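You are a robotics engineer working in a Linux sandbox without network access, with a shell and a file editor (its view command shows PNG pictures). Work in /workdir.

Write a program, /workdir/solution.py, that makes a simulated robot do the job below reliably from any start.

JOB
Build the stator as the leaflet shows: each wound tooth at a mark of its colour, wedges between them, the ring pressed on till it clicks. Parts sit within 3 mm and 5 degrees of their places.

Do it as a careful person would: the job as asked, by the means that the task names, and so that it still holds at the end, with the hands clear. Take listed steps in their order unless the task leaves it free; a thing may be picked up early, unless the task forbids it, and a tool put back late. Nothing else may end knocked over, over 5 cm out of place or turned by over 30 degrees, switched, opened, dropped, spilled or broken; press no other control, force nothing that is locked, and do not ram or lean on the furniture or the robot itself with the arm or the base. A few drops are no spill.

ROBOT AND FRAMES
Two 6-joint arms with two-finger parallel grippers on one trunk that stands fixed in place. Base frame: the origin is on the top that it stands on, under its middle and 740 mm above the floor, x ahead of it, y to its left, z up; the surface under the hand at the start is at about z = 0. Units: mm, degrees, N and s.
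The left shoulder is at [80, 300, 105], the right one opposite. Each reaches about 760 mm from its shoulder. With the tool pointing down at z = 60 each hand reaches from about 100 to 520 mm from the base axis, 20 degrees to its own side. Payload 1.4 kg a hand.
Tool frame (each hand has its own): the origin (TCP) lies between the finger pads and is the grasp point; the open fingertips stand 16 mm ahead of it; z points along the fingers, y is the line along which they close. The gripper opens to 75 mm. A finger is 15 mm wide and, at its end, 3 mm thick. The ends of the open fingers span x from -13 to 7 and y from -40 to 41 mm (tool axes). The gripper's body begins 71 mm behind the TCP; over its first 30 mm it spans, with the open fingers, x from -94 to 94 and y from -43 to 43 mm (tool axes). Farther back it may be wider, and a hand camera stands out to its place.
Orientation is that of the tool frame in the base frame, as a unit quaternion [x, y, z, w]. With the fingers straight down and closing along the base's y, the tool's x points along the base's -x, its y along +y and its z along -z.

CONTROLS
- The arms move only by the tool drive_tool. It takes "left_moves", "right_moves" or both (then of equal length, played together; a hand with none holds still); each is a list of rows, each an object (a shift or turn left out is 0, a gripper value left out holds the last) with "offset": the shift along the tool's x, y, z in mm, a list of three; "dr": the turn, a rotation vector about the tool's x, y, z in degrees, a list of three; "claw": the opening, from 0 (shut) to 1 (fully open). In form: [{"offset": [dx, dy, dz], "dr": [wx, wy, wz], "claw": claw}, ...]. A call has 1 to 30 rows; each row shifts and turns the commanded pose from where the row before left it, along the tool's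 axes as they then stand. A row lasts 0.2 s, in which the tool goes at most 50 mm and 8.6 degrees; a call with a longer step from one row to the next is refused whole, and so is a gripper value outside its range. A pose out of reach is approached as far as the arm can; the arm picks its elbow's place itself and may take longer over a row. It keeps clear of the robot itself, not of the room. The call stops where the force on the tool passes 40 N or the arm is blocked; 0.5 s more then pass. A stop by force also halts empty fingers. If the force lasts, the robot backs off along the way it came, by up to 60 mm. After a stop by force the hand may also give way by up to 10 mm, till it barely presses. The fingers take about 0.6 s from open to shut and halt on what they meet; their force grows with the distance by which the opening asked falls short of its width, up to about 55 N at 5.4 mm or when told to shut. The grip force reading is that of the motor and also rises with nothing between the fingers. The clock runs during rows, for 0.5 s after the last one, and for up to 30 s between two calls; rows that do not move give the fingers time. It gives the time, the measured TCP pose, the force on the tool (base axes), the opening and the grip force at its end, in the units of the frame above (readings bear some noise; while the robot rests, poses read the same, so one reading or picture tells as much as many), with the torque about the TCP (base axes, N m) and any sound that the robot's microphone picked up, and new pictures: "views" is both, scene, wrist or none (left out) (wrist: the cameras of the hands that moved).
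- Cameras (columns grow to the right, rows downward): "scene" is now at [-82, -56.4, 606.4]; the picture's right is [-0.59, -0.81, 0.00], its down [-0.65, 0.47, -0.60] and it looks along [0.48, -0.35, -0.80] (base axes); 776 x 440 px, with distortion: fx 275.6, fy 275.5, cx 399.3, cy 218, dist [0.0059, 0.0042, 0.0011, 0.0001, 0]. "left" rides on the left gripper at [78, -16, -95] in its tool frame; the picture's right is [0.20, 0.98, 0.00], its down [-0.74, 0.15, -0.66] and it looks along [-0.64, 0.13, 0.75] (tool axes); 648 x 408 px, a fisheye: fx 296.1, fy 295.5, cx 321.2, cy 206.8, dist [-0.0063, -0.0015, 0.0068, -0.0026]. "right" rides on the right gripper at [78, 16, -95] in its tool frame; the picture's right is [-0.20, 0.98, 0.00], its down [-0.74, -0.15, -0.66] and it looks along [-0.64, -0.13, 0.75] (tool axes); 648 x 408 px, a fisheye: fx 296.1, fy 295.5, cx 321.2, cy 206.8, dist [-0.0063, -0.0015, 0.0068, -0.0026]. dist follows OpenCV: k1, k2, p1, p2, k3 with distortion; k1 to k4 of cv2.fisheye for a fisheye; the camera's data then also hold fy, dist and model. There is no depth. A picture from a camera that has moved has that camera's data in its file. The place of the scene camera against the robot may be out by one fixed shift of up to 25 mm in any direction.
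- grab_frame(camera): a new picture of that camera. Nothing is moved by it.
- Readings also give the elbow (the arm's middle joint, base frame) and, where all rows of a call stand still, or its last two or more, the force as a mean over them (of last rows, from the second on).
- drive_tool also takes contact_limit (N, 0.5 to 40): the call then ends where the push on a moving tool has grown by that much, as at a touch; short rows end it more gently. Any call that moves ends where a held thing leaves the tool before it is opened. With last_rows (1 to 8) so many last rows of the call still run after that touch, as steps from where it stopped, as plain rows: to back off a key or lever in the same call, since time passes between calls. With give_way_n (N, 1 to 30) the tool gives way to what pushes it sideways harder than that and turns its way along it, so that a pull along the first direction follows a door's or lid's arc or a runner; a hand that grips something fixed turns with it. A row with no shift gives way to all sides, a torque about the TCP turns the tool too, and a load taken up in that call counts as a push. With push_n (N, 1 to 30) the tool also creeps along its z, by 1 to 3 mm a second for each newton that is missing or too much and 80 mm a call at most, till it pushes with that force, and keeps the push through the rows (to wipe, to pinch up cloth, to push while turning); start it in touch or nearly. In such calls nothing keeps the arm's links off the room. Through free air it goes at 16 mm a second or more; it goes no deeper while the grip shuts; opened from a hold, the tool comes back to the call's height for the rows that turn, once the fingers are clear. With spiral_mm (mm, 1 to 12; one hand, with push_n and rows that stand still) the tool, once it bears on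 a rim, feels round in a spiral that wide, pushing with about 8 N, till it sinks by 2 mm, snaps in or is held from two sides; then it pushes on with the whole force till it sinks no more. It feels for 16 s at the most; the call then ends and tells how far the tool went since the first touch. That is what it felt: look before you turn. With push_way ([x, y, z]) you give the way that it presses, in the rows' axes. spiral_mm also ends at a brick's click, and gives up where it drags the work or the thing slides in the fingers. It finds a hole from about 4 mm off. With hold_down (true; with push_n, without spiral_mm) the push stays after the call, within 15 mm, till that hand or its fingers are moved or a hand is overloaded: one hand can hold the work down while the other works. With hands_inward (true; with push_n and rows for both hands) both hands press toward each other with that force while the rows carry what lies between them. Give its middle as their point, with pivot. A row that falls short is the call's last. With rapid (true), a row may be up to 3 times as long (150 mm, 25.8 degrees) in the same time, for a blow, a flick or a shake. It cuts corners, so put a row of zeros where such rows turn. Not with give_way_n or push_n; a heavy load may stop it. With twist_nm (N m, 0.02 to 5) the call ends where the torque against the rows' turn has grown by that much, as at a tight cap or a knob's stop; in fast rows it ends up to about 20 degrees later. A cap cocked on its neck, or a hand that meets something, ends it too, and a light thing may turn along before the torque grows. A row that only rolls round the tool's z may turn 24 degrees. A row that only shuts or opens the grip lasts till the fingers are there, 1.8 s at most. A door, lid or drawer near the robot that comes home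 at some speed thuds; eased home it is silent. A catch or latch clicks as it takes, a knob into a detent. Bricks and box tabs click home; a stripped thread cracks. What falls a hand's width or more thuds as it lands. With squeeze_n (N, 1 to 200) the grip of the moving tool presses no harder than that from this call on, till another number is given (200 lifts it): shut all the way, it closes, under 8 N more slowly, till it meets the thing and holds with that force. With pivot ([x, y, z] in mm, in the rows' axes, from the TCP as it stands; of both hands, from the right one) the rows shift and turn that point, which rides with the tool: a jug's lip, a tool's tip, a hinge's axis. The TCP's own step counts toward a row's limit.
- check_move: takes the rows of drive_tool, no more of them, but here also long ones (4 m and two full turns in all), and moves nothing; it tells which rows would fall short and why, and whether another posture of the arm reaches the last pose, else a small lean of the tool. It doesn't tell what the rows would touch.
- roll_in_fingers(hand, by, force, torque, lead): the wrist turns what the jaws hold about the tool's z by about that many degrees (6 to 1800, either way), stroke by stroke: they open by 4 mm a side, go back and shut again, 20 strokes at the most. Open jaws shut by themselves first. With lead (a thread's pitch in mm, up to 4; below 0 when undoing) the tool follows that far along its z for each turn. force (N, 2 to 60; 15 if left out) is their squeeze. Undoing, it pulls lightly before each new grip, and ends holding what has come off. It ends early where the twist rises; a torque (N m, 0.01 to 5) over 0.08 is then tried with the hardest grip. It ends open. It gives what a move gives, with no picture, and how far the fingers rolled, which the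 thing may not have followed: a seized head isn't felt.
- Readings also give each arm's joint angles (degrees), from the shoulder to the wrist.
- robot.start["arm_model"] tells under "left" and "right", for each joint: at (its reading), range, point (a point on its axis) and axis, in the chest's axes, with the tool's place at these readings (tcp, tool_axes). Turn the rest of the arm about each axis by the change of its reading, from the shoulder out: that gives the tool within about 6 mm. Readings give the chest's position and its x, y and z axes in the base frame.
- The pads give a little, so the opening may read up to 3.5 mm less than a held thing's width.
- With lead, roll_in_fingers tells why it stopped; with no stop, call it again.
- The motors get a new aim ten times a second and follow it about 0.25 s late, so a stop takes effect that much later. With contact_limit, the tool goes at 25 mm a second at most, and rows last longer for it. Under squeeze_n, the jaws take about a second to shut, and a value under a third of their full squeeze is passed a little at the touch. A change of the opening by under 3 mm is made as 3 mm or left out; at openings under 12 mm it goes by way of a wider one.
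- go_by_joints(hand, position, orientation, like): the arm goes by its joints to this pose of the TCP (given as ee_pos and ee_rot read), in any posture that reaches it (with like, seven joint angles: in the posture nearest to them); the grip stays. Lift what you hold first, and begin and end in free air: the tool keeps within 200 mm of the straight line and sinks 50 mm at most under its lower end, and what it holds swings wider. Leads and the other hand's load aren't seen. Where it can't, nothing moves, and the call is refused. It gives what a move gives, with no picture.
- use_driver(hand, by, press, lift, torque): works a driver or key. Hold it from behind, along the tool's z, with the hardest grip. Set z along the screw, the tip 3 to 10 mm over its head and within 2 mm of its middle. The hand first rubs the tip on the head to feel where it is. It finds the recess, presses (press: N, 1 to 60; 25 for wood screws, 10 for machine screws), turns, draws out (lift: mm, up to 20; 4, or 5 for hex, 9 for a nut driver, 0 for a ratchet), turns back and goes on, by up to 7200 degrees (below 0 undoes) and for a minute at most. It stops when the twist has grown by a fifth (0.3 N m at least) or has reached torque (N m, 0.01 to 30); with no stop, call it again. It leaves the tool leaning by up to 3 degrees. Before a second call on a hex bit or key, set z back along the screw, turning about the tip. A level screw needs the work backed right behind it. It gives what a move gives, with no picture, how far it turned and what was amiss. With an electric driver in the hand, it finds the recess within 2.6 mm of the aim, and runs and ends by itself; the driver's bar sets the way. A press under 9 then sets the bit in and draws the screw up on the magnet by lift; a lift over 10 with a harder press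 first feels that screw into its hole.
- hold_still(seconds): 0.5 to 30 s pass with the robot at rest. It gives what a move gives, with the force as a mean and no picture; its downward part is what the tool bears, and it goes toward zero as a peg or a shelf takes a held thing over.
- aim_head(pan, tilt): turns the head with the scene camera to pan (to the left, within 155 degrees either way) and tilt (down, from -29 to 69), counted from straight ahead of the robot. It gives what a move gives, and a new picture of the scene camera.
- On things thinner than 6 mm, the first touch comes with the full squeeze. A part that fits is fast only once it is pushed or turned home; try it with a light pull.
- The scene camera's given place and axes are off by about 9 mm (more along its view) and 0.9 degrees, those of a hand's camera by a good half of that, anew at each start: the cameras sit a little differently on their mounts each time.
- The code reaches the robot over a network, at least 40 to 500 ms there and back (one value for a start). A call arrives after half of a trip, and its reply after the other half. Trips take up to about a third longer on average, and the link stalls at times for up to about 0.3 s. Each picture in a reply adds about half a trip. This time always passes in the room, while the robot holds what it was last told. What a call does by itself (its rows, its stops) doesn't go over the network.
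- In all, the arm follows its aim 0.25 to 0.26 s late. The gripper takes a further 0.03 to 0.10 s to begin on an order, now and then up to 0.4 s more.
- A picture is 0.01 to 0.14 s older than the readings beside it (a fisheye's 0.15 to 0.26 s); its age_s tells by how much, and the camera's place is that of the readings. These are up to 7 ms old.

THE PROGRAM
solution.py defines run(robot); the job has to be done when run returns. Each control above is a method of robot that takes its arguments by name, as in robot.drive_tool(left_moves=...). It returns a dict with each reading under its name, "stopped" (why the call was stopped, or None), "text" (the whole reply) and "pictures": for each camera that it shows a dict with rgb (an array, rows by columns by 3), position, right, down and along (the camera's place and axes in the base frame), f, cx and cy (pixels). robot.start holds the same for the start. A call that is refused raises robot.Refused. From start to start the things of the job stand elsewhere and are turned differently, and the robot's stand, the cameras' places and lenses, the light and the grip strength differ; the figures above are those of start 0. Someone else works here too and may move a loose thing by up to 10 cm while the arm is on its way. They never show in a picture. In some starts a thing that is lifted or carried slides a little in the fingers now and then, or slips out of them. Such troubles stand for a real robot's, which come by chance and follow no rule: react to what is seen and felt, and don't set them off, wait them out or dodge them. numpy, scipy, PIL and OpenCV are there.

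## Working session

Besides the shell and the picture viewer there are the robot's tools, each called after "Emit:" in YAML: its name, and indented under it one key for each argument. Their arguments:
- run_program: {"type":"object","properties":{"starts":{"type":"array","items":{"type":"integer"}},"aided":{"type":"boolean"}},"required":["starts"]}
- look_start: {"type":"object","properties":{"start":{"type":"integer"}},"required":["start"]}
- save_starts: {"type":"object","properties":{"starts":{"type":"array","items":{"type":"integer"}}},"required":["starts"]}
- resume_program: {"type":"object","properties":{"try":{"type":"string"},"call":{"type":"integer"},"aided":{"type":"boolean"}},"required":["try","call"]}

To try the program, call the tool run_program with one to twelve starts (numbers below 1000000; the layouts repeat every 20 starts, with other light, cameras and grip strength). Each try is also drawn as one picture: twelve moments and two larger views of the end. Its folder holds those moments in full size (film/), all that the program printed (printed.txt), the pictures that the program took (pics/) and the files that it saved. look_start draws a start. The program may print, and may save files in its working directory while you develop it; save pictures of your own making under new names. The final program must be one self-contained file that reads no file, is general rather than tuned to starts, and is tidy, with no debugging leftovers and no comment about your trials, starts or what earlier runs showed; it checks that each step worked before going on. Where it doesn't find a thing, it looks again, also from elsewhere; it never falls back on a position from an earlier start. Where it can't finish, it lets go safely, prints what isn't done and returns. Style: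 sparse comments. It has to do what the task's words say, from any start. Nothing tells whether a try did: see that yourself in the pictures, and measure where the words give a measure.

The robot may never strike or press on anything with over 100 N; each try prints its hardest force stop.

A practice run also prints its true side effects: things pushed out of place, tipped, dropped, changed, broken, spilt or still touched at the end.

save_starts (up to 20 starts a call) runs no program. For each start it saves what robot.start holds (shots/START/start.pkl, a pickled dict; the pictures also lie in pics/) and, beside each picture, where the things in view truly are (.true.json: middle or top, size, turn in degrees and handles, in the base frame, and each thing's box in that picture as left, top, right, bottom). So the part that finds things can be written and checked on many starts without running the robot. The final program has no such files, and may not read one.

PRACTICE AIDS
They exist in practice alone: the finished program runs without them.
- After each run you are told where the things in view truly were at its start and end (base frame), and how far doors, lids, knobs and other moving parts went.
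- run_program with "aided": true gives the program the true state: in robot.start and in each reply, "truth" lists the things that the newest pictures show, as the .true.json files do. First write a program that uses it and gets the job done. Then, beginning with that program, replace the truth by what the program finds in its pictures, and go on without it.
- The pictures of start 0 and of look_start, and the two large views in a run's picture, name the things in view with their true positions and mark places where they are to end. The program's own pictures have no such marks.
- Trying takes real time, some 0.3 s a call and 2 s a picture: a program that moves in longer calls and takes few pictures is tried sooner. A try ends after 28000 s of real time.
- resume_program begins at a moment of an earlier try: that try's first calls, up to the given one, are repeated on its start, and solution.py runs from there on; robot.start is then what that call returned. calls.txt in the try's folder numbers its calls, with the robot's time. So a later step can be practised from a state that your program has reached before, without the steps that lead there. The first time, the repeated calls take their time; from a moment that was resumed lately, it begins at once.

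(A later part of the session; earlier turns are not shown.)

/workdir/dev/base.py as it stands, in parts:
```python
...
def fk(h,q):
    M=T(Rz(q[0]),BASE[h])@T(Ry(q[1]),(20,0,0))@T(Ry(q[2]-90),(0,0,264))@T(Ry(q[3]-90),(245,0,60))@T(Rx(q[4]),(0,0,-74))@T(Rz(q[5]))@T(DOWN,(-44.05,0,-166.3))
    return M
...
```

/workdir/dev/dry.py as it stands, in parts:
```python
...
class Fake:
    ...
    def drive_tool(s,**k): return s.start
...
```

View /workdir/a.png

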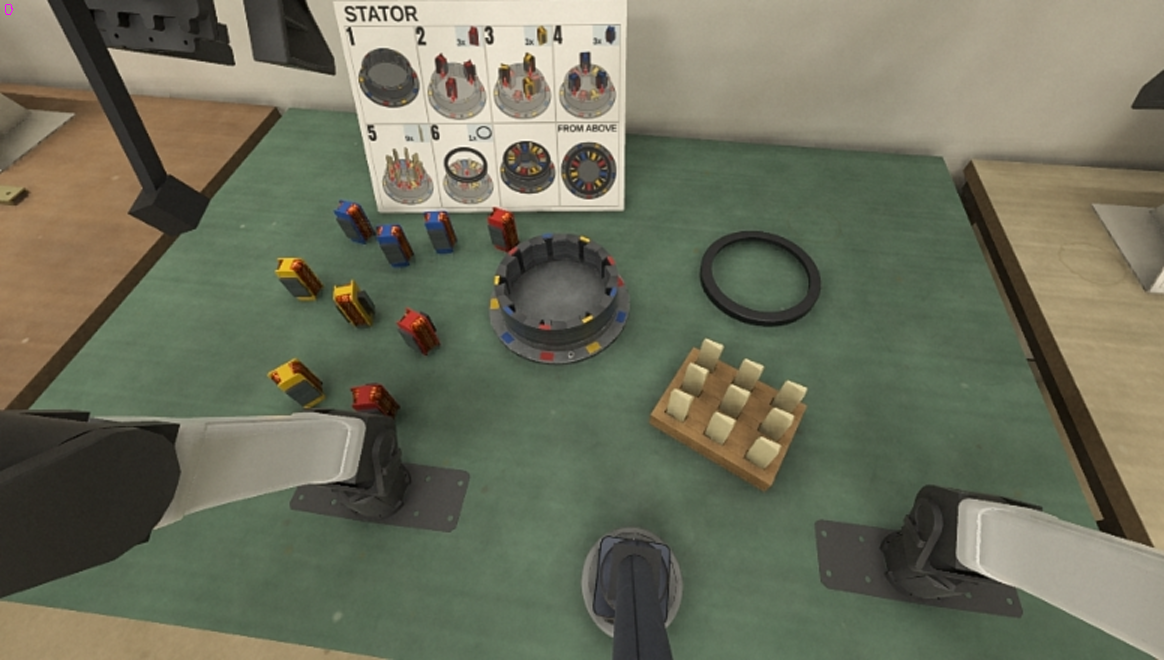

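```bash
cd /workdir
mkdir -p src; python - <<'E'
import pickle,sys
s=pickle.load(open('shots/9/start.pkl','rb'))
print(s.keys()); 
for j in s['arm_model']['left']['joints'] if 'joints' in s['arm_model']['left'] else [s['arm_model']['left']]: print(j)
print({k:v for k,v in s['pictures']['left'].items() if k!='rgb'})
E
cat > src/a_geom.py <<'E'
"""Builds the stator: nine wound teeth, nine wedges between them, and the ring on top.

Units are mm, degrees and N. Poses are 4x4 matrices.
"""
import itertools

import cv2
import numpy as np
from scipy.spatial import ConvexHull
from scipy.spatial.transform import Rotation


class Trouble(Exception):
    """A step did not work."""


# ---------------------------------------------------------------- poses

def shift(x=0.0, y=0.0, z=0.0):
    M = np.eye(4)
    M[:3, 3] = x, y, z
    return M


def turn(axis, angle):
    i, j = {'x': (1, 2), 'y': (2, 0), 'z': (0, 1)}[axis]
    M = np.eye(4)
    M[i, i] = M[j, j] = np.cos(np.radians(angle))
    M[j, i] = np.sin(np.radians(angle))
    M[i, j] = -M[j, i]
    return M


def inv(M):
    N = np.eye(4)
    N[:3, :3] = M[:3, :3].T
    N[:3, 3] = -M[:3, 3] @ M[:3, :3]
    return N


def to_vector(M):
    return np.r_[M[:3, 3], Rotation.from_matrix(M[:3, :3]).as_rotvec(degrees=True)]


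def from_vector(v):
    M = shift(*v[:3])
    M[:3, :3] = Rotation.from_rotvec(v[3:], degrees=True).as_matrix()
    return M


def apply(M, points):
    return np.asarray(points) @ M[:3, :3].T + M[:3, 3]


def unit(v):
    return v / (np.linalg.norm(v, axis=-1, keepdims=True) + 1e-12)


def bearing(v):
    return np.degrees(np.arctan2(v[1], v[0]))


def tilt(M):
    return np.degrees(np.arccos(np.clip(M[2, 2], -1, 1)))


def apart(A, B):
    return np.linalg.norm(A[:2, 3] - B[:2, 3])


# ---------------------------------------------------------------- kinematics
# Joints: yaw, shoulder, elbow, pitch, side, roll.

DOWN = turn('y', 180)
BASE = {'left': np.array([60.0, 300, 105]), 'right': np.array([60.0, -300, 105])}
LOWEST = np.array([-145, -85, 5, -85, -85, -117.0])
HIGHEST = np.array([145, 115, 170, 88, 85, 117.0])
WRIST_TO_TOOL = DOWN @ shift(-44.05, 0, 166.3)


def forward(hand, q):
    return (shift(*BASE[hand]) @ turn('z', q[0]) @ shift(20) @ turn('y', q[1]) @ shift(z=264)
            @ turn('y', q[2] - 90) @ shift(245, 0, 60) @ turn('y', q[3] - 90) @ shift(z=-74)
            @ turn('x', q[4]) @ turn('z', q[5]) @ WRIST_TO_TOOL)


def inverse(hand, M):
    W = M @ inv(WRIST_TO_TOOL)
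    c = W[:3, 3] - BASE[hand]
    yaw = bearing(c)
    N = turn('z', -yaw) @ W
    pitch = np.arctan2(N[0, 2], N[2, 2])
    r, z = np.hypot(c[0], c[1]) + 74 * np.sin(pitch) - 20, c[2] + 74 * np.cos(pitch)
    upper, fore, span = 264, np.hypot(245, 60), np.hypot(r, z)
    if not 20 < span < upper + fore - 3:
        return None
    shoulder = 90 - bearing((r, z)) - np.degrees(np.arccos((upper ** 2 + span ** 2 - fore ** 2) / (2 * upper * span)))
    elbow = 180 + bearing((245, 60)) - np.degrees(np.arccos((upper ** 2 + fore ** 2 - span ** 2) / (2 * upper * fore)))
    return np.array([yaw, shoulder, elbow, np.degrees(pitch) + 180 - shoulder - elbow,
                     -np.degrees(np.arcsin(np.clip(N[1, 2], -1, 1))), bearing((N[1, 1], N[1, 0]))])
E
python - <<'E'
import sys; sys.path.insert(0,'dev'); sys.path.insert(0,'src')
import base, numpy as np
from a_geom import *
for i in range(3):
    q=np.random.uniform([-90,0,50,30,-30,-110],[90,60,120,88,30,110])
    print(np.abs(forward('left',q)-base.fk('left',q)).max(), np.abs(inverse('left',forward('left',q))-q).max())
# z along joint interpolation
def P(r,z,roll=0,t=0): return shift(60+r,300,z)@turn('y',-t)@turn('z',roll)@DOWN
for a,b in [(P(160,160),P(400,160)),(P(160,160),P(520,160,0,12)),(P(300,160,-110),P(300,160,110)),(P(450,160,-110,12),P(200,160,110))]:
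    qa,qb=inverse('left',a),inverse('left',b);print(qa,qb,[round(forward('left',qa+(qb-qa)*t)[2,3]) for t in np.linspace(0,1,7)])
E
```

```text
dict_keys(['stopped', 'text', 'time_s', 'left_ee_pos', 'left_ee_rot', 'left_ft_force', 'left_ft_torque', 'left_width', 'left_grip_force', 'left_joint angles', 'left_elbow', 'right_ee_pos', 'right_ee_rot', 'right_ft_force', 'right_ft_torque', 'right_width', 'right_grip_force', 'right_joint angles', 'right_elbow', 'chest position', 'chest axes', 'head pan, tilt', 'pictures', 'arm_model'])
{'at': [0.48, 24.69, 0.0, 77.29, 78.13, 89.58, 0.53], 'range': [[-148.0, 173.0], [-88.0, 118.0], [0.0, 0.0], [2.0, 175.0], [-88.0, 88.0], [2.0, 178.0], [-118.0, 118.0]], 'point': [[60.0, 300.0, -40.9], [80.0, 299.8, 0.0], [80.0, 299.8, 0.0], [190.3, 298.9, 239.9], [442.4, 296.7, 247.7], [481.7, 296.4, 173.6], [442.2, 296.5, 138.4]], 'axis': [[0.0, 0.0, -1.0], [0.0084, 1.0, 0.0], [0.0, 0.0, 0.0], [0.0084, 1.0, 0.0], [0.0084, 1.0, 0.0], [1.0, -0.0084, -0.0021], [0.0021, 0.0074, 1.0]], 'slides': [False, False, False, False, False, False, False], 'tcp': [397.9, 295.5, 7.5], 'tool_axes': [[-1.0, -0.0008, 0.0021], [-0.0008, 1.0, -0.0074], [-0.0021, -0.0074, -1.0]]}
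{'position': array([320.1, 280.8, 208.3]), 'right': array([-0.2032,  0.9791, -0.006 ]), 'down': array([0.7403, 0.1575, 0.6535]), 'along': array([ 0.6409,  0.1284, -0.7568]), 'f': 296.1, 'cx': 321.2, 'cy': 206.8, 'fy': 295.5, 'dist': array([-0.0063, -0.0015,  0.0068, -0.0026]), 'model': 'fisheye', 'age_s': 0.181}
83.78441118734114 4.263256414560601e-14
82.659176544188 4.263256414560601e-14
72.57616951005922 4.263256414560601e-14
[  0.   -33.31 119.85  93.46  -0.     0.  ] [ 0.   19.47 73.69 86.84 -0.    0.  ] [160, 175, 184, 187, 184, 175, 160]
[  0.   -33.31 119.85  93.46  -0.     0.  ] [ 0.   39.08 47.16 81.76 -0.    0.  ] [160, 187, 204, 210, 204, 187, 160]
[   7.48   10.49   85.13   84.38   -0.   -117.48] [ -7.48  10.49  85.13  84.38  -0.   117.48] [160, 160, 160, 160, 160, 160, 160]
[   5.5    36.83   47.99   83.24   -1.14 -115.38] [-10.89 -11.05 106.56  84.49  -0.   120.89] [160, 177, 186, 187, 182, 172, 160]
```

```bash
cd /workdir; ls src; sed -i 's/^WRIST_TO_TOOL = .*/WRIST_TO_TOOL = shift(-44.05, 0, -166.3) @ DOWN/' src/a_geom.py
python - <<'E'
import sys; sys.path.insert(0,'dev'); sys.path.insert(0,'src')
import base, numpy as np
from a_geom import *
for i in range(3):
    q=np.random.uniform([-90,0,50,30,-30,-110],[90,60,120,88,30,110])
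    print(np.abs(forward('left',q)-base.fk('left',q)).max(), np.abs(inverse('left',forward('left',q))-q).max())
def P(r,z,roll=0,t=0): return shift(60+r,300,z)@turn('y',-t)@turn('z',roll)@DOWN
for z in (50,100,130,160,190):
  for roll in (0,90):
    o=[]
    for r in (130,160,200,250,300,350,400,450,480,520,560):
        for t in np.arange(0,60,.5):
            q=inverse('left',P(r,z,roll,t))
            if q is not None and q[3]<88: break
        o.append(float(t))
    print(z,roll,o)
E
```

```text
a_geom.py
1.1102230246251565e-16 5.684341886080802e-14
1.1102230246251565e-16 2.842170943040401e-14
1.1102230246251565e-16 2.842170943040401e-14
50 0 [0.0, 0.0, 0.0, 0.0, 0.0, 0.0, 0.0, 0.0, 6.5, 16.0, 25.0]
50 90 [0.0, 0.0, 0.0, 0.0, 0.0, 0.0, 0.0, 0.0, 0.0, 5.5, 15.0]
100 0 [0.0, 0.0, 0.0, 0.0, 0.0, 0.0, 0.0, 6.0, 12.0, 21.0, 29.5]
100 90 [0.0, 0.0, 0.0, 0.0, 0.0, 0.0, 0.0, 0.0, 4.0, 11.0, 19.5]
130 0 [0.0, 0.0, 0.0, 0.0, 0.0, 0.0, 3.0, 10.5, 16.0, 24.5, 33.0]
130 90 [0.0, 0.0, 0.0, 0.0, 0.0, 0.0, 0.0, 4.0, 7.5, 14.5, 23.0]
160 0 [0.0, 0.0, 0.0, 0.0, 0.0, 2.5, 8.0, 14.5, 20.0, 28.5, 36.5]
160 90 [6.0, 0.0, 0.0, 0.0, 0.0, 0.0, 3.0, 8.0, 12.0, 18.5, 26.5]
190 0 [11.0, 6.5, 3.5, 3.0, 5.0, 8.5, 13.0, 19.5, 25.0, 33.0, 40.5]
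190 90 [17.5, 10.0, 5.0, 2.5, 3.0, 5.0, 8.0, 12.5, 16.0, 22.5, 30.5]
```

```bash
cd /workdir; cat > src/b_shapes.py <<'E'


# ---------------------------------------------------------------- shapes

NONE, RED, YELLOW, BLUE, CREAM, WOOD, COPPER, STEEL, MAT, DARK, HAND = range(11)
COLOURS = (RED, YELLOW, BLUE)


class Shape:
    """Convex solids, each of one material. The outlines of the key materials are sought in pictures."""

    def __init__(self, solids, keys=()):
        self.keys, self.first, planes, points, tangents = keys, [], [], [], []
        for corners, _ in solids:
            hull = ConvexHull(corners)
            self.first.append(len(planes))
            planes += list(np.unique(hull.equations.round(4), axis=0))
            for i, neighbours in enumerate(hull.neighbors):
                for k, j in enumerate(neighbours):
                    if j > i and hull.equations[i, :3] @ hull.equations[j, :3] < 0.9995:
                        a, b = corners[np.delete(hull.simplices[i], k)]
                        n = int(np.linalg.norm(b - a) / 2 + 0.6)
                        points += [a + (b - a) * (t + 0.5) / n for t in range(n)]
                        tangents += [unit(b - a)] * n
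        self.planes, self.points, self.tangents = np.float32(planes), np.array(points), np.array(tangents)
        self.materials = np.array([material for _, material in solids])
        self.corners = np.vstack([corners for corners, _ in solids])
        self.middle = (self.corners.min(0) + self.corners.max(0)) / 2
        self.radius = np.linalg.norm(self.corners - self.middle, axis=1).max()


def cast(rays, bodies):
    """Depth and material of what each ray from the origin meets first."""
    depth, material = np.full(len(rays), np.inf), np.full(len(rays), NONE)
    for shape, M in bodies:
        c = apply(M, shape.middle)
        i = np.flatnonzero(c @ c - np.maximum(rays @ c, 0) ** 2 < shape.radius ** 2)
        if not len(i):
            continue
        slope = np.float32(rays[i] @ M[:3, :3]) @ shape.planes[:, :3].T
        slope[slope == 0] = 1e-9
        t = -(shape.planes[:, :3] @ np.float32(inv(M)[:3, 3]) + shape.planes[:, 3]) / slope
        enter = np.maximum.reduceat(np.where(slope < 0, t, 0), shape.first, 1)
        enter[enter >= np.minimum.reduceat(np.where(slope > 0, t, np.inf), shape.first, 1)] = np.inf
        nearer = enter.min(1) < depth[i]
        depth[i[nearer]], material[i[nearer]] = enter.min(1)[nearer], shape.materials[enter.argmin(1)[nearer]]
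    return depth, material


def box(*spans):
    return np.array(list(itertools.product(*spans)), float)


def taper(xs, halves, zs):
    return np.vstack([box([x], (-w, w), zs) for x, w in zip(xs, halves)])


def rounded(x, half, zs, ry, rz):
    arc = np.linspace(0, np.pi / 2, 4)
    return np.array([[x, side * (half + ry * (np.cos(t) - 1)), z + up * rz * (np.sin(t) - 1)]
                     for side in (-1, 1) for z, up in zip(zs, (-1, 1)) for t in arc])


def arc(radius, angles, zs):
    return np.array([[radius * np.cos(a), radius * np.sin(a), z] for a in np.radians(angles) for z in zs])


def tooth_shape(colour):
    """Origin in the middle of the foot, the dovetail toward +x."""
    def flange(xs, half):
        return np.vstack([rounded(x, half, (0, 68), 3.8, 3.8) for x in xs])
    winding = np.vstack([rounded(-12.6, 12.7, (0.6, 67.4), 5.7, 9), rounded(7.5, 17.6, (0.6, 67.4), 10.6, 9)])
    steel = (13.4, 54.6)
    return Shape([(flange((-14.5, -12.6), 13.35), colour), (flange((7.5, 9.5), 18.2), colour),
                  (box((-12.6, 7.5), (-7, 7), (0, 68)), colour), (winding, COPPER),
                  (taper((-18.3, -14.5), (13.9, 8.1), steel), STEEL), (box((9.5, 10.9), (-6.8, 6.8), steel), STEEL),
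                  (taper((10.9, 19.5), (3.8, 7), steel), STEEL)], (colour,))


def housing_shape():
    """Origin on the table, a red slot toward +x."""
    solids = [(arc(102.4, range(0, 360, 5), (0, 8.8)), STEEL)]
    for k in range(9):
        wall = np.vstack([arc(85.4, range(-20, 21, 5), (8.8, RIM)), box([69.4], (-25.3, 25.3), (8.8, RIM))])
        for corners, material in ((wall, STEEL), (box((79, 85), (-7, 7), (RIM - 0.1, RIM + 0.1)), COLOURS[k % 3]),
                                  (box((88.1, 100.3), (-9, 9), (8.7, 8.9)), COLOURS[k % 3])):
            solids.append((apply(turn('z', 40 * k), corners), material))
    return Shape(solids, COLOURS)


def fingers_shape(opening, material=HAND):
    levels = [((-8.5, 3.6), (-0.07, 2.8), 16), ((-31.8, 3.5), (0.7, 7.7), -10.8), ((-63.1, 3.7), (3.07, 21.7), -45)]
    solids = []
    for side in (-1, 1):
        cuts = [box(xs, [side * (opening / 2 + y) for y in ys], [z]) for xs, ys, z in levels]
        solids += [(np.vstack(pair), material) for pair in zip(cuts, cuts[1:])]
    return Shape(solids, (material,))


RIM = 62.4
TEETH = {colour: tooth_shape(colour) for colour in COLOURS}
HOUSING = housing_shape()
# Origin in the middle of the foot, the thick edge toward +x.
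WEDGE = Shape([(taper((-12.3, 12.3), (2, 5), (0, 77)), CREAM)], (CREAM,))
RACK = Shape([(box((-78, 78), (-58, 58), (0, 27.7)), WOOD)], (WOOD,))
POCKETS = [shift(52 * i, 40 * j, 6) for i in (-1, 0, 1) for j in (-1, 0, 1)]
RING = Shape([(np.vstack([arc(r, (a, a + 10), (0, 13.5)) for r in (73, 89.5)]), DARK) for a in range(0, 360, 10)],
             (DARK,))
E
cat > src/c_vision.py <<'E'


# ---------------------------------------------------------------- pictures

def camera_pose(picture):
    M = shift(*picture['position'])
    u, _, v = np.linalg.svd(np.array([picture[axis] for axis in ('right', 'down', 'along')]).T)
    M[:3, :3] = u @ v
    return M


def ramp(x, width):
    return np.float32(np.clip(0.5 + x / width, 0, 1))


def sample(image, uv):
    uv = np.float32(uv)
    return cv2.remap(image, uv[..., 0].copy(), uv[..., 1].copy(), cv2.INTER_LINEAR)


class View:
    """A picture, its camera's pose, and for each material a map of where it shows."""

    def __init__(self, picture, camera, blockers=()):
        self.lens, self.camera, self.blockers = picture, camera, list(blockers)
        self.rgb = np.float32(picture['rgb'])
        smooth = cv2.GaussianBlur(self.rgb, (0, 0), 0.7)
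        log, value = np.log(smooth + 6), smooth.max(2)
        a, b = log[..., 0] - log[..., 1], log[..., 2] - log[..., 1]
        green = (a < -0.08) & (a > -0.45) & (b < -0.03) & (b > -0.45) & (value > 40)
        if green.sum() > 500:  # the mat tells the colour cast
            a, b = a - np.median(a[green]) - 0.18, b - np.median(b[green]) - 0.16
        lit = ramp(value - 22, 14)
        self.maps = {
            RED: ramp(a - 0.45, 0.25) * ramp(b + 0.08 + 0.3 * a, 0.2) * lit,
            YELLOW: ramp(-b - 0.62, 0.3) * ramp(0.05 - a - 0.3 * b, 0.2) * lit,
            BLUE: ramp(b - a - 0.4, 0.3) * ramp(b - 0.12, 0.15) * lit,
            COPPER: ramp(a - 0.3, 0.2) * ramp(-b - 0.08 - 0.3 * a, 0.2) * ramp(a + 0.3 * b - 0.05, 0.2),
            CREAM: (ramp(-b - 0.15, 0.1) * ramp(b + 0.62, 0.2) * ramp(a + 0.07, 0.08) * ramp(0.18 - a, 0.1)
                    * ramp(value - 55, 30)),
            WOOD: ramp(a - 0.18, 0.1) * ramp(0.6 - a, 0.2) * ramp(-b - 0.2, 0.1),
            MAT: ramp(-a - 0.09, 0.1) * ramp(-b - 0.06, 0.1) * lit,
            STEEL: ramp(0.14 - np.hypot(a, b), 0.12)}
        self.maps[DARK] = self.maps[STEEL] * ramp(95 - value, 30)

    def project(self, points):
        """Pixels of points in the camera's frame."""
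        k, (x, y, z) = self.lens['dist'], np.moveaxis(points, -1, 0)
        if self.lens['model'] == 'fisheye':
            r = np.hypot(x, y) + 1e-9
            t = np.arctan2(r, z)
            scale = t * np.polyval([*k[::-1], 1], t * t) / r
            u, v = x * scale, y * scale
        else:
            x, y = x / np.maximum(z, 1e-6), y / np.maximum(z, 1e-6)
            r2 = x * x + y * y
            scale = np.polyval([k[4], k[1], k[0], 1], r2)
            u = x * scale + 2 * k[2] * x * y + k[3] * (r2 + 2 * x * x)
            v = y * scale + 2 * k[3] * x * y + k[2] * (r2 + 2 * y * y)
        return np.stack([self.lens['f'] * u + self.lens['cx'], self.lens['fy'] * v + self.lens['cy']], -1)

    def pixels(self, points):
        return self.project(apply(inv(self.camera), points))

    def inside(self, uv, margin=4):
        height, width = self.rgb.shape[:2]
        u, v = uv[..., 0], uv[..., 1]
        ok = (u > margin) & (u < width - 1 - margin) & (v > margin) & (v < height - 1 - margin)
        if self.lens['model'] == 'fisheye':
            ok &= np.hypot(u - self.lens['cx'], v - self.lens['cy']) < 315 - margin
        return ok

    def bodies(self, others):
        return [(shape, inv(self.camera) @ M) for shape, M in others] + self.blockers

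    def outline(self, shape, M, others):
        """The shape's visible edge points that border a key material, with the materials on both sides."""
        M = inv(self.camera) @ M
        points, bodies = apply(M, shape.points), [(shape, M)] + self.bodies(others)
        distance, rays = np.linalg.norm(points, axis=1), unit(points)
        across = np.cross(rays, shape.tangents @ M[:3, :3].T)
        i = np.flatnonzero(self.inside(self.project(points)) & (np.linalg.norm(across, axis=1) > 0.25))
        across = unit(across)

        def beside(px):
            pairs = np.vstack([rays[i] + across[i] * side * px / self.lens['f'] for side in (-1, 1)])
            return (x.reshape(2, -1) for x in cast(unit(pairs), bodies))

        depth, near = beside(0.15)
        key = np.isin(near, shape.keys) & (np.abs(depth - distance[i]) < 1)
        ok = (near[0] != near[1]) & key.any(0) & (depth.min(0) > distance[i] - 1) & (near != HAND).all(0)
        i, near, key = i[ok], near[:, ok], key[:, ok]
        _, far = beside(2)
        ok = ((far == near) | (~key & (far != near[::-1]) & (far != HAND))).all(0)
        i, near, first = i[ok], near[:, ok], key[0, ok]
        outward = across[i] * np.where(first, 1, -1)[:, None] @ M[:3, :3]
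        return i, outward, np.where(first, near[0], near[1]), np.where(first, near[1], near[0])

    def edges(self, shape, M, others, reach):
        """For each outline point: the edge found within reach pixels, its normal and a weight."""
        i, outward, inner, outer = self.outline(shape, M, others)
        if not len(i):
            return np.zeros((0, 3)), np.zeros((0, 2)), np.zeros((0, 2)), np.zeros(0)
        points = shape.points[i]
        uv = self.pixels(apply(M, points))
        along = unit(self.pixels(apply(M, points + 0.1 * shape.tangents[i])) - uv)
        normal = along[:, ::-1] * [1, -1]
        normal *= np.sign(((self.pixels(apply(M, points + 0.1 * outward)) - uv) * normal).sum(1))[:, None]
        steps = np.arange(-2 * reach - 7, 2 * reach + 8) / 2
        lines = uv[:, None] + steps[:, None] * normal[:, None]

        def profile(image, k):
            return sum(sample(image, lines[k] + side * along[k, None]) for side in (-1, 0, 1)) / 3

        def fall(materials):
            values = np.zeros(lines.shape[:2], np.float32)
            for material in set(materials) & set(self.maps):
                values[materials == material] = profile(self.maps[material], materials == material)
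            return cv2.filter2D(values, -1, np.float32([[1, 1, 1, 0.5, 0, -0.5, -1, -1, -1]]) / 3.5)

        step, rows = fall(inner), np.arange(len(i))
        merit = step * (1 - 0.5 * fall(np.where(outer == NONE, MAT, outer))) * np.exp(-0.35 * (steps / reach) ** 2)
        j = merit[:, 7:-7].argmax(1) + 7
        weight = np.clip(2.5 * step[rows, j] - 0.4, 0, 1) * self.inside(lines[rows, j], 2)
        colours = profile(self.rgb, rows)[rows[:, None], j[:, None] + np.arange(-6, 7)]
        level = (colours * (colours[:, 1:4].mean(1) - colours[:, -4:-1].mean(1))[:, None]).sum(2)
        slope = level[:, :-2] - level[:, 2:]
        k = slope[:, 1:-1].argmax(1) + 1
        a, b, c = slope[rows, k - 1], slope[rows, k], slope[rows, k + 1]
        found = steps[j] + (k - 5 + np.clip(0.5 * (a - c) / np.minimum(a - 2 * b + c, -1e-6), -0.5, 0.5)) / 2
        return points, uv + found[:, None] * normal, normal, weight


class Fit:
    """The pose that lays a shape's outline on the edges in one or more views.

    sights: pairs of view and shape; spread: how far the guess may be off, in the shape's axes.
    """

    def __init__(self, sights, guess, spread, others=(), reaches=(8, 5, 3, 2)):
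        prior = np.diag(1 / np.square(spread, dtype=float))
        self.pose, self.score, self.count, self.information = guess, 0, 0, prior
        for reach in reaches:
            found = [(view, *view.edges(shape, self.pose, others, reach)) for view, shape in sights]
            weight = np.concatenate([edge[-1] for edge in found])
            if len(weight) < 8:
                return
            points = np.vstack([edge[1] for edge in found])
            for k in range(1, 5):
                error = self.errors(found, self.pose)
                pull = np.stack([self.errors(found, self.pose @ shift(*d / 100)) - error for d in np.eye(3)], 1) * 100
                J, scale = np.c_[pull, np.radians(np.cross(points, pull))], max(0.5, 0.6 * reach / k)
                w = weight / (1 + (error / scale) ** 2) / max(1, scale) ** 2
                self.information = J.T @ (J * w[:, None]) + prior
                step = np.linalg.solve(self.information, J.T @ (w * error) + prior @ to_vector(inv(guess) @ self.pose))
                self.pose = self.pose @ from_vector(-step)
        self.count = (weight * (np.abs(self.errors(found, self.pose)) < 1)).sum()
        self.score = self.count / len(weight)

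    @staticmethod
    def errors(found, M):
        return np.concatenate([((view.pixels(apply(M, points)) - uv) * normal).sum(1)
                               for view, points, uv, normal, _ in found])
E
cat > src/d_arm.py <<'E'


# ---------------------------------------------------------------- arms

PLAY = np.array([0.27, 0.68, 0.5, 0.4, 0.4, 0.36])  # how far friction makes each joint trail its command
PARKED = np.array([0, -25, 60, 85, 0, 0.0])


def tool_pose(reply, hand):
    M = shift(*reply[hand + '_ee_pos'])
    M[:3, :3] = Rotation.from_quat(reply[hand + '_ee_rot']).as_matrix()
    return M


class Arm:
    """Moves one hand in true coordinates: the joints' readings plus their estimated offsets."""

    def __init__(self, robot, hand):
        self.robot, self.hand = robot, hand
        self.offsets, self.lag = np.zeros(6), np.zeros(6)
        self.mount = inv(tool_pose(robot.start, hand)) @ camera_pose(robot.start['pictures'][hand])
        self.read(robot.start)

    def read(self, reply):
        self.reply, self.q = reply, inverse(self.hand, tool_pose(reply, self.hand))
        self.width = reply[self.hand + '_width']

    @property
    def pose(self):
        return forward(self.hand, self.q + self.offsets)

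    def solve(self, M):
        """The joint readings that put the tool at M, or None."""
        q = inverse(self.hand, M)
        if q is not None and (LOWEST < q - self.offsets).all() and (q - self.offsets < HIGHEST - PLAY).all():
            return q - self.offsets
        return None

    def leaning(self, M, most=40, pivot=None):
        """The pose nearest to M that is in reach when leant outward about the pivot, or None."""
        pivot = M[:3, 3] if pivot is None else pivot
        frame = shift(*pivot) @ turn('z', bearing((M @ inv(WRIST_TO_TOOL))[:3, 3] - BASE[self.hand]))
        for angle in np.arange(0, most + 0.1, 0.25 if most < 12 else 1):
            N = frame @ turn('y', -angle) @ inv(frame) @ M
            if self.solve(N) is not None:
                return N
        return None

    def rows(self, path, speed, lag):
        """Rows along a path of joint readings, each led by the play of the joints that move."""
        rows, q, aim = [], self.q, forward(self.hand, self.q + lag)
        way = np.zeros(6)
        for goal in path:
            moving = np.abs(goal - q) > 0.03
            way = np.where(moving, np.sign(goal - q), way)
            start, lag = q + lag, np.where(moving, PLAY * way, lag)
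            for n in itertools.count(1):
                poses = [aim] + [forward(self.hand, start + (goal + lag - start) * (k + 1) / n) for k in range(n)]
                steps = np.array([to_vector(inv(A) @ B) for A, B in zip(poses, poses[1:])])
                if np.linalg.norm(steps.reshape(-1, 2, 3), axis=2).max(0) @ np.diag([1, 5.6]) @ [1, 0] < speed:
                    if np.linalg.norm(steps[:, 3:], axis=1).max() < max(8, speed / 5.7):
                        break
            rows += [{'offset': step[:3].tolist(), 'dr': step[3:].tolist()} for step in steps]
            q, aim = goal, poses[-1]
        return rows, q + lag, way

    def drive(self, rows, **options):
        self.read(self.robot.drive_tool(**{self.hand + '_moves': rows}, **options))
        return self.reply

    def move(self, *path, opening=None, speed=45, rest=0, **options):
        before = self.q
        rows, aim, way = self.rows(path, speed, self.lag)
        rows += [{'offset': [0, 0, 0]} for _ in range(rest)]
        if opening is not None:
            rows[0]['claw'] = opening / 75
        while len(rows) > 30 and not self.drive(rows[:28])['stopped']:
            rows = rows[28:]
        if len(rows) <= 30:
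            self.drive(rows, **options)
        followed = way * (self.q - before) > 0.05
        self.lag = np.where(followed, PLAY * way, np.clip(aim - self.q, -PLAY, PLAY))
        self.trail = aim - self.q
        return not self.reply['stopped']

    def view(self):
        picture = self.reply['pictures'][self.hand]
        return View(picture, self.pose @ self.mount, [(fingers_shape(self.width), inv(self.mount))])
E
cat > dev/build.py <<'E'
import sys,glob
parts=[open(f).read() for f in sorted(glob.glob('/workdir/src/[a-z]_*.py'))]
src=''.join(parts)
open('/workdir/dev/sol.py','w').write(src)
for e in sys.argv[1:]: src+='\n\n'+open(f'/workdir/dev/{e}.py').read()
open('/workdir/solution.py','w').write(src)
compile(src,'solution.py','exec')
E
cat > dev/x_servo.py <<'E'
def run(robot):
    np.set_printoptions(precision=2,suppress=True,linewidth=200)
    L=Arm(robot,'left');R=Arm(robot,'right');rng=np.random.default_rng(0)
    L.move(PARKED)
    for p,yaw in (((330,-250,120),80),((480,-200,95),-70),((250,-150,110),10),((400,-100,110),-110)):
        M=shift(*p)@turn('z',yaw+bearing(np.array(p)-BASE['right']))@DOWN
        M=R.leaning(M)
        for k in range(5):
            N=M@from_vector(rng.normal(size=6)*[2,2,2,.3,.3,1])
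            if k==4: N=N@shift(z=15)
            q=R.solve(N)
            if q is None: continue
            o=[]
            for i in range(4):
                R.move(q);e=to_vector(inv(N)@R.pose);o.append('%.1f/%.2f'%(np.linalg.norm(e[:3]),np.linalg.norm(e[3:])))
                if i==0: d=R.q-q
            print(o,d,R.q-q)
E
python dev/build.py x_servo
```

```text
(no output)
```

Emit:
run_program:
  starts: [16]
  aided: true

```text
start 16: the program ran to its end; ended at 82 s after 81 calls; force stops 0; side effects: none; picture: runs/009_start16/film.png
truly, at the start (base frame, mm): red wound tooth middle [284.0, 59.0, 34.0], turned 25.0 degrees; yellow wound tooth middle [160.0, 271.0, 34.0], turned -31.0 degrees; blue wound tooth middle [494.0, 158.0, 34.0], turned 5.0 degrees; red wound tooth middle [155.0, 114.0, 34.0], turned 37.0 degrees; yellow wound tooth middle [294.0, 274.0, 34.0], turned -7.0 degrees; blue wound tooth middle [476.0, 298.0, 34.0], turned -14.0 degrees; red wound tooth middle [265.0, 177.0, 34.0], turned -175.0 degrees; yellow wound tooth middle [462.0, 225.0, 34.0], turned -15.0 degrees; blue wound tooth middle [385.0, 138.0, 34.0], turned 12.0 degrees; cream spacer wedge middle [160.0, -189.0, 45.0], turned -61.0 degrees; cream spacer wedge middle [186.0, -234.0, 45.0], turned -61.0 degrees; cream spacer wedge middle [211.0, -280.0, 45.0], turned -61.0 degrees; cream spacer wedge middle [195.0, -169.0, 45.0], turned -61.0 degrees; cream spacer wedge middle [221.0, -215.0, 45.0], turned -61.0 degrees; cream spacer wedge middle [246.0, -260.0, 45.0], turned -61.0 degrees; cream spacer wedge middle [230.0, -150.0, 45.0], turned -61.0 degrees
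truly, at the end (base frame, mm): red wound tooth middle [284.0, 59.0, 34.0], turned 25.0 degrees; yellow wound tooth middle [160.0, 271.0, 34.0], turned -31.0 degrees; blue wound tooth middle [494.0, 158.0, 34.0], turned 5.0 degrees; red wound tooth middle [155.0, 114.0, 34.0], turned 37.0 degrees; yellow wound tooth middle [294.0, 274.0, 34.0], turned -7.0 degrees; blue wound tooth middle [476.0, 298.0, 34.0], turned -14.0 degrees; red wound tooth middle [265.0, 177.0, 34.0], turned -175.0 degrees; yellow wound tooth middle [462.0, 225.0, 34.0], turned -15.0 degrees; blue wound tooth middle [385.0, 138.0, 34.0], turned 12.0 degrees; cream spacer wedge middle [160.0, -189.0, 45.0], turned -61.0 degrees; cream spacer wedge middle [186.0, -234.0, 45.0], turned -61.0 degrees; cream spacer wedge middle [211.0, -280.0, 45.0], turned -61.0 degrees; cream spacer wedge middle [195.0, -169.0, 45.0], turned -61.0 degrees; cream spacer wedge middle [221.0, -215.0, 45.0], turned -61.0 degrees; cream spacer wedge middle [246.0, -260.0, 45.0], turned -61.0 degrees; cream spacer wedge middle [230.0, -150.0, 45.0], turned -61.0 degrees
['1.2/0.48', '2.7/0.81', '1.6/0.50', '2.2/0.28'] [-0.04 -0.05 -0.02 -0.26 -0.2  -0.25] [ 0.29 -0.21 -0.11  0.35  0.01 -0.01]
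['1.0/0.43', '0.9/0.26', '1.5/0.42', '2.1/0.53'] [ 0.18 -0.19  0.09 -0.25 -0.14  0.02] [-0.18  0.01  0.1   0.36  0.21  0.06]
['0.7/0.45', '1.5/0.73', '0.6/0.21', '1.2/0.32'] [ 0.17  0.3  -0.1   0.16 -0.22 -0.  ] [-0.21  0.17  0.06 -0.04  0.24  0.13]
['1.2/0.66', '1.5/0.51', '1.6/0.47', '1.1/0.52'] [ 0.26 -0.28  0.11 -0.19 -0.43  0.09] [-0.08 -0.35  0.11 -0.18 -0.02 -0.22]
['1.0/0.28', '0.5/0.47', '1.8/0.60', '1.2/0.42'] [-0.2   0.35 -0.31  0.15  0.09  0.01] [ 0.15 -0.01 -0.   -0.26 -0.32 -0.1 ]
['2.9/0.61', '2.0/0.73', '1.5/0.45', '1.3/0.20'] [ 0.14 -0.01 -0.33  0.53  0.28  0.36] [-0.09  0.11  0.01 -0.2   0.08 -0.08]
['1.2/0.38', '2.2/0.58', '1.9/0.28', '3.7/0.53'] [-0.08 -0.36  0.42 -0.4  -0.11  0.21] [-0.19  0.29  0.4  -0.61  0.48  0.  ]
['3.9/0.92', '2.2/0.36', '2.6/0.28', '3.7/0.23'] [ 0.08 -0.09  0.3   0.61 -0.31  0.18] [-0.04 -0.17 -0.56  0.59 -0.19  0.04]
['2.4/0.59', '1.7/0.52', '1.5/0.35', '0.8/0.26'] [ 0.17 -0.1   0.33 -0.79 -0.11 -0.03] [-0.08  0.13 -0.24  0.    0.24  0.12]
['1.9/0.49', '2.6/0.26', '3.6/0.88', '1.6/0.54'] [ 0.02 -0.2   0.02  0.36 -0.28 -0.39] [-0.12 -0.25  0.18 -0.41  0.23  0.02]
['1.5/0.24', '0.7/0.38', '0.9/0.05', '1.5/0.26'] [-0.03  0.03 -0.32  0.45  0.18  0.05] [ 0.09  0.33 -0.14 -0.04  0.18  0.03]
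['1.5/0.18', '1.0/0.12', '2.3/0.56', '1.8/0.62'] [-0.05 -0.04 -0.28  0.16 -0.07  0.09] [-0.24 -0.36 -0.1   0.05  0.45  0.17]
['2.1/0.35', '1.5/0.28', '2.4/0.24', '2.0/0.78'] [ 0.34  0.18 -0.45  0.12 -0.26 -0.16] [-0.16 -0.42 -0.02 -0.3   0.17 -0.02]
['1.3/0.71', '0.3/0.52', '1.5/0.74', '0.5/0.47'] [ 0.08  0.39 -0.11  0.31 -0.3   0.18] [-0.06 -0.02 -0.01  0.08 -0.09 -0.4 ]
['1.1/0.71', '1.0/0.39', '2.1/0.66', '1.5/0.37'] [ 0.14  0.57 -0.39  0.23 -0.08  0.43] [ 0.09  0.03 -0.05  0.18  0.32 -0.02]
['2.6/0.55', '2.4/0.27', '2.7/0.13', '3.0/0.72'] [-0.    0.29  0.12  0.14  0.09 -0.02] [-0.21 -0.1  -0.07 -0.52  0.17  0.11]
['2.6/0.43', '2.1/0.36', '1.8/0.50', '1.9/0.59'] [-0.28  0.14  0.23  0.02  0.11  0.14] [ 0.16  0.01  0.04  0.36 -0.4   0.02]
['1.1/0.46', '0.2/0.51', '1.3/0.61', '2.5/0.44'] [-0.14  0.14 -0.38  0.35  0.4  -0.05] [ 0.12 -0.01  0.41 -0.74  0.24  0.01]
['3.0/0.20', '3.4/0.42', '1.9/0.49', '2.0/0.35'] [ 0.06 -0.58  0.37  0.08  0.07  0.06] [-0.14 -0.05  0.1   0.16 -0.24  0.01]
['1.2/0.27', '1.5/0.58', '1.8/0.39', '0.9/0.45'] [-0.22 -0.16  0.06 -0.06  0.21  0.25] [ 0.19 -0.12  0.12  0.06 -0.4   0.  ]
```

```bash
cd /workdir; cat $(ls -d runs/* | tail -1)/printed.txt
```

```text
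['1.2/0.48', '2.7/0.81', '1.6/0.50', '2.2/0.28'] [-0.04 -0.05 -0.02 -0.26 -0.2  -0.25] [ 0.29 -0.21 -0.11  0.35  0.01 -0.01]
['1.0/0.43', '0.9/0.26', '1.5/0.42', '2.1/0.53'] [ 0.18 -0.19  0.09 -0.25 -0.14  0.02] [-0.18  0.01  0.1   0.36  0.21  0.06]
['0.7/0.45', '1.5/0.73', '0.6/0.21', '1.2/0.32'] [ 0.17  0.3  -0.1   0.16 -0.22 -0.  ] [-0.21  0.17  0.06 -0.04  0.24  0.13]
['1.2/0.66', '1.5/0.51', '1.6/0.47', '1.1/0.52'] [ 0.26 -0.28  0.11 -0.19 -0.43  0.09] [-0.08 -0.35  0.11 -0.18 -0.02 -0.22]
['1.0/0.28', '0.5/0.47', '1.8/0.60', '1.2/0.42'] [-0.2   0.35 -0.31  0.15  0.09  0.01] [ 0.15 -0.01 -0.   -0.26 -0.32 -0.1 ]
['2.9/0.61', '2.0/0.73', '1.5/0.45', '1.3/0.20'] [ 0.14 -0.01 -0.33  0.53  0.28  0.36] [-0.09  0.11  0.01 -0.2   0.08 -0.08]
['1.2/0.38', '2.2/0.58', '1.9/0.28', '3.7/0.53'] [-0.08 -0.36  0.42 -0.4  -0.11  0.21] [-0.19  0.29  0.4  -0.61  0.48  0.  ]
['3.9/0.92', '2.2/0.36', '2.6/0.28', '3.7/0.23'] [ 0.08 -0.09  0.3   0.61 -0.31  0.18] [-0.04 -0.17 -0.56  0.59 -0.19  0.04]
['2.4/0.59', '1.7/0.52', '1.5/0.35', '0.8/0.26'] [ 0.17 -0.1   0.33 -0.79 -0.11 -0.03] [-0.08  0.13 -0.24  0.    0.24  0.12]
['1.9/0.49', '2.6/0.26', '3.6/0.88', '1.6/0.54'] [ 0.02 -0.2   0.02  0.36 -0.28 -0.39] [-0.12 -0.25  0.18 -0.41  0.23  0.02]
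['1.5/0.24', '0.7/0.38', '0.9/0.05', '1.5/0.26'] [-0.03  0.03 -0.32  0.45  0.18  0.05] [ 0.09  0.33 -0.14 -0.04  0.18  0.03]
['1.5/0.18', '1.0/0.12', '2.3/0.56', '1.8/0.62'] [-0.05 -0.04 -0.28  0.16 -0.07  0.09] [-0.24 -0.36 -0.1   0.05  0.45  0.17]
['2.1/0.35', '1.5/0.28', '2.4/0.24', '2.0/0.78'] [ 0.34  0.18 -0.45  0.12 -0.26 -0.16] [-0.16 -0.42 -0.02 -0.3   0.17 -0.02]
['1.3/0.71', '0.3/0.52', '1.5/0.74', '0.5/0.47'] [ 0.08  0.39 -0.11  0.31 -0.3   0.18] [-0.06 -0.02 -0.01  0.08 -0.09 -0.4 ]
['1.1/0.71', '1.0/0.39', '2.1/0.66', '1.5/0.37'] [ 0.14  0.57 -0.39  0.23 -0.08  0.43] [ 0.09  0.03 -0.05  0.18  0.32 -0.02]
['2.6/0.55', '2.4/0.27', '2.7/0.13', '3.0/0.72'] [-0.    0.29  0.12  0.14  0.09 -0.02] [-0.21 -0.1  -0.07 -0.52  0.17  0.11]
['2.6/0.43', '2.1/0.36', '1.8/0.50', '1.9/0.59'] [-0.28  0.14  0.23  0.02  0.11  0.14] [ 0.16  0.01  0.04  0.36 -0.4   0.02]
['1.1/0.46', '0.2/0.51', '1.3/0.61', '2.5/0.44'] [-0.14  0.14 -0.38  0.35  0.4  -0.05] [ 0.12 -0.01  0.41 -0.74  0.24  0.01]
['3.0/0.20', '3.4/0.42', '1.9/0.49', '2.0/0.35'] [ 0.06 -0.58  0.37  0.08  0.07  0.06] [-0.14 -0.05  0.1   0.16 -0.24  0.01]
['1.2/0.27', '1.5/0.58', '1.8/0.39', '0.9/0.45'] [-0.22 -0.16  0.06 -0.06  0.21  0.25] [ 0.19 -0.12  0.12  0.06 -0.4   0.  ]
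```

```bash
cd /workdir; cat > dev/x_servo.py <<'E'
import pickle
def run(robot):
    L=Arm(robot,'left');R=Arm(robot,'right');rng=np.random.default_rng(0)
    log=[];c=[R.q.copy()]
    def go(q,n=1,rest=0,hold=False):
        P=[forward('right',c[0]+(q-c[0])*k/n) for k in range(n+1)];c[0]=q.copy()
        rows=[{'offset':to_vector(inv(A)@B)[:3].tolist(),'dr':to_vector(inv(A)@B)[3:].tolist()} for A,B in zip(P,P[1:])]+[{'offset':[0,0,0]}]*rest
        R.drive(rows);a=R.q.copy();j=R.reply['right_joint angles']
        if hold: R.read(robot.hold_still(seconds=1.0))
        log.append((q.copy(),a,R.q.copy(),j))
    q=R.q+np.array([0,-8,5,3,0,60]);go(q,10)
    sg=np.array([1,1,-1,1,1,1.])
    for d in [.15]*14+[-.15]*20+[.15]*10: q=q+d*sg;go(q)
    for d in [.4]*4+[-.4]*6+[.4]*4+[1,-1,1,1,-1,-1,-1,1,1.5,-1.5,1.5,-1.5]: q=q+d*sg;go(q,hold=True)
    for d in [1,-1,1,1,-1,-1,-1,1,1.5,-1.5,1.5,-1.5,3,-3]: q=q+d*sg;go(q,5)
    pickle.dump(log,open('log.pkl','wb'))
E
python dev/build.py x_servo
```

```text
(no output)
```

Emit:
run_program:
  starts: [16]

```text
start 16: the program ran to its end; ended at 127 s after 111 calls; force stops 0; side effects: none; picture: runs/010_start16/film.png
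truly, at the start (base frame, mm): red wound tooth middle [284.0, 59.0, 34.0], turned 25.0 degrees; yellow wound tooth middle [160.0, 271.0, 34.0], turned -31.0 degrees; blue wound tooth middle [494.0, 158.0, 34.0], turned 5.0 degrees; red wound tooth middle [155.0, 114.0, 34.0], turned 37.0 degrees; yellow wound tooth middle [294.0, 274.0, 34.0], turned -7.0 degrees; blue wound tooth middle [476.0, 298.0, 34.0], turned -14.0 degrees; red wound tooth middle [265.0, 177.0, 34.0], turned -175.0 degrees; yellow wound tooth middle [462.0, 225.0, 34.0], turned -15.0 degrees; blue wound tooth middle [385.0, 138.0, 34.0], turned 12.0 degrees; cream spacer wedge middle [160.0, -189.0, 45.0], turned -61.0 degrees; cream spacer wedge middle [186.0, -234.0, 45.0], turned -61.0 degrees; cream spacer wedge middle [211.0, -280.0, 45.0], turned -61.0 degrees; cream spacer wedge middle [195.0, -169.0, 45.0], turned -61.0 degrees; cream spacer wedge middle [221.0, -215.0, 45.0], turned -61.0 degrees; cream spacer wedge middle [246.0, -260.0, 45.0], turned -61.0 degrees; cream spacer wedge middle [230.0, -150.0, 45.0], turned -61.0 degrees
truly, at the end (base frame, mm): red wound tooth middle [284.0, 59.0, 34.0], turned 25.0 degrees; yellow wound tooth middle [160.0, 271.0, 34.0], turned -31.0 degrees; blue wound tooth middle [494.0, 158.0, 34.0], turned 5.0 degrees; red wound tooth middle [155.0, 114.0, 34.0], turned 37.0 degrees; yellow wound tooth middle [294.0, 274.0, 34.0], turned -7.0 degrees; blue wound tooth middle [476.0, 298.0, 34.0], turned -14.0 degrees; red wound tooth middle [265.0, 177.0, 34.0], turned -175.0 degrees; yellow wound tooth middle [462.0, 225.0, 34.0], turned -15.0 degrees; blue wound tooth middle [385.0, 138.0, 34.0], turned 12.0 degrees; cream spacer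 wedge middle [160.0, -189.0, 45.0], turned -61.0 degrees; cream spacer wedge middle [186.0, -234.0, 45.0], turned -61.0 degrees; cream spacer wedge middle [211.0, -280.0, 45.0], turned -61.0 degrees; cream spacer wedge middle [195.0, -169.0, 45.0], turned -61.0 degrees; cream spacer wedge middle [221.0, -215.0, 45.0], turned -61.0 degrees; cream spacer wedge middle [246.0, -260.0, 45.0], turned -61.0 degrees; cream spacer wedge middle [230.0, -150.0, 45.0], turned -61.0 degrees
```

```bash
cd /workdir; python -c "import matplotlib" ; cat > dev/plot.py <<'E'
import numpy as np, cv2
def plot(series,w=1100,h=170,title=''):
    im=np.full((h,w,3),255,np.uint8);al=np.concatenate([np.asarray(s) for s in series]);lo,hi=al.min(),al.max()+1e-9;n=max(len(s) for s in series)
    Y=lambda v:int(h-8-(v-lo)/(hi-lo)*(h-16));X=lambda i:int(40+i*(w-50)/max(n-1,1))
    st=10**np.floor(np.log10(hi-lo));st=st/2 if (hi-lo)/st<4 else st
    for v in np.arange(np.ceil(lo/st)*st,hi,st): cv2.line(im,(40,Y(v)),(w,Y(v)),(225,225,225));cv2.putText(im,'%g'%round(v,3),(0,Y(v)+4),0,.35,(0,0,0))
    for s,c in zip(series,[(0,0,0),(0,0,255),(255,0,0),(0,160,0),(0,160,255),(255,0,255)]):
        for i,v in enumerate(s): cv2.circle(im,(X(i),Y(v)),2,c,-1)
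        for i in range(len(s)-1): cv2.line(im,(X(i),Y(s[i])),(X(i+1),Y(s[i+1])),c)
    cv2.putText(im,title,(45,12),0,.45,(0,120,0));return im
E
python - <<'E'
import sys,glob,pickle; sys.path.insert(0,'dev')
from plot import *
log=pickle.load(open(sorted(glob.glob('runs/*'))[-1]+'/log.pkl','rb'))
c,a,b=(np.array([l[k] for l in log]) for k in range(3))
cv2.imwrite('a.png',np.vstack([plot([c[:,j]-c[0,j],a[:,j]-c[0,j],b[:,j]-c[0,j]],title=str(j),h=190) for j in range(6)]))
print(np.abs(a-b).max(0))
E
```

```text
[0.07545242 0.15414637 0.1900374  0.19266587 0.15300052 0.13103091]Traceback (most recent call last):
  File "<string>", line 1, in <module>
    import matplotlib
ModuleNotFoundError: No module named 'matplotlib'
```

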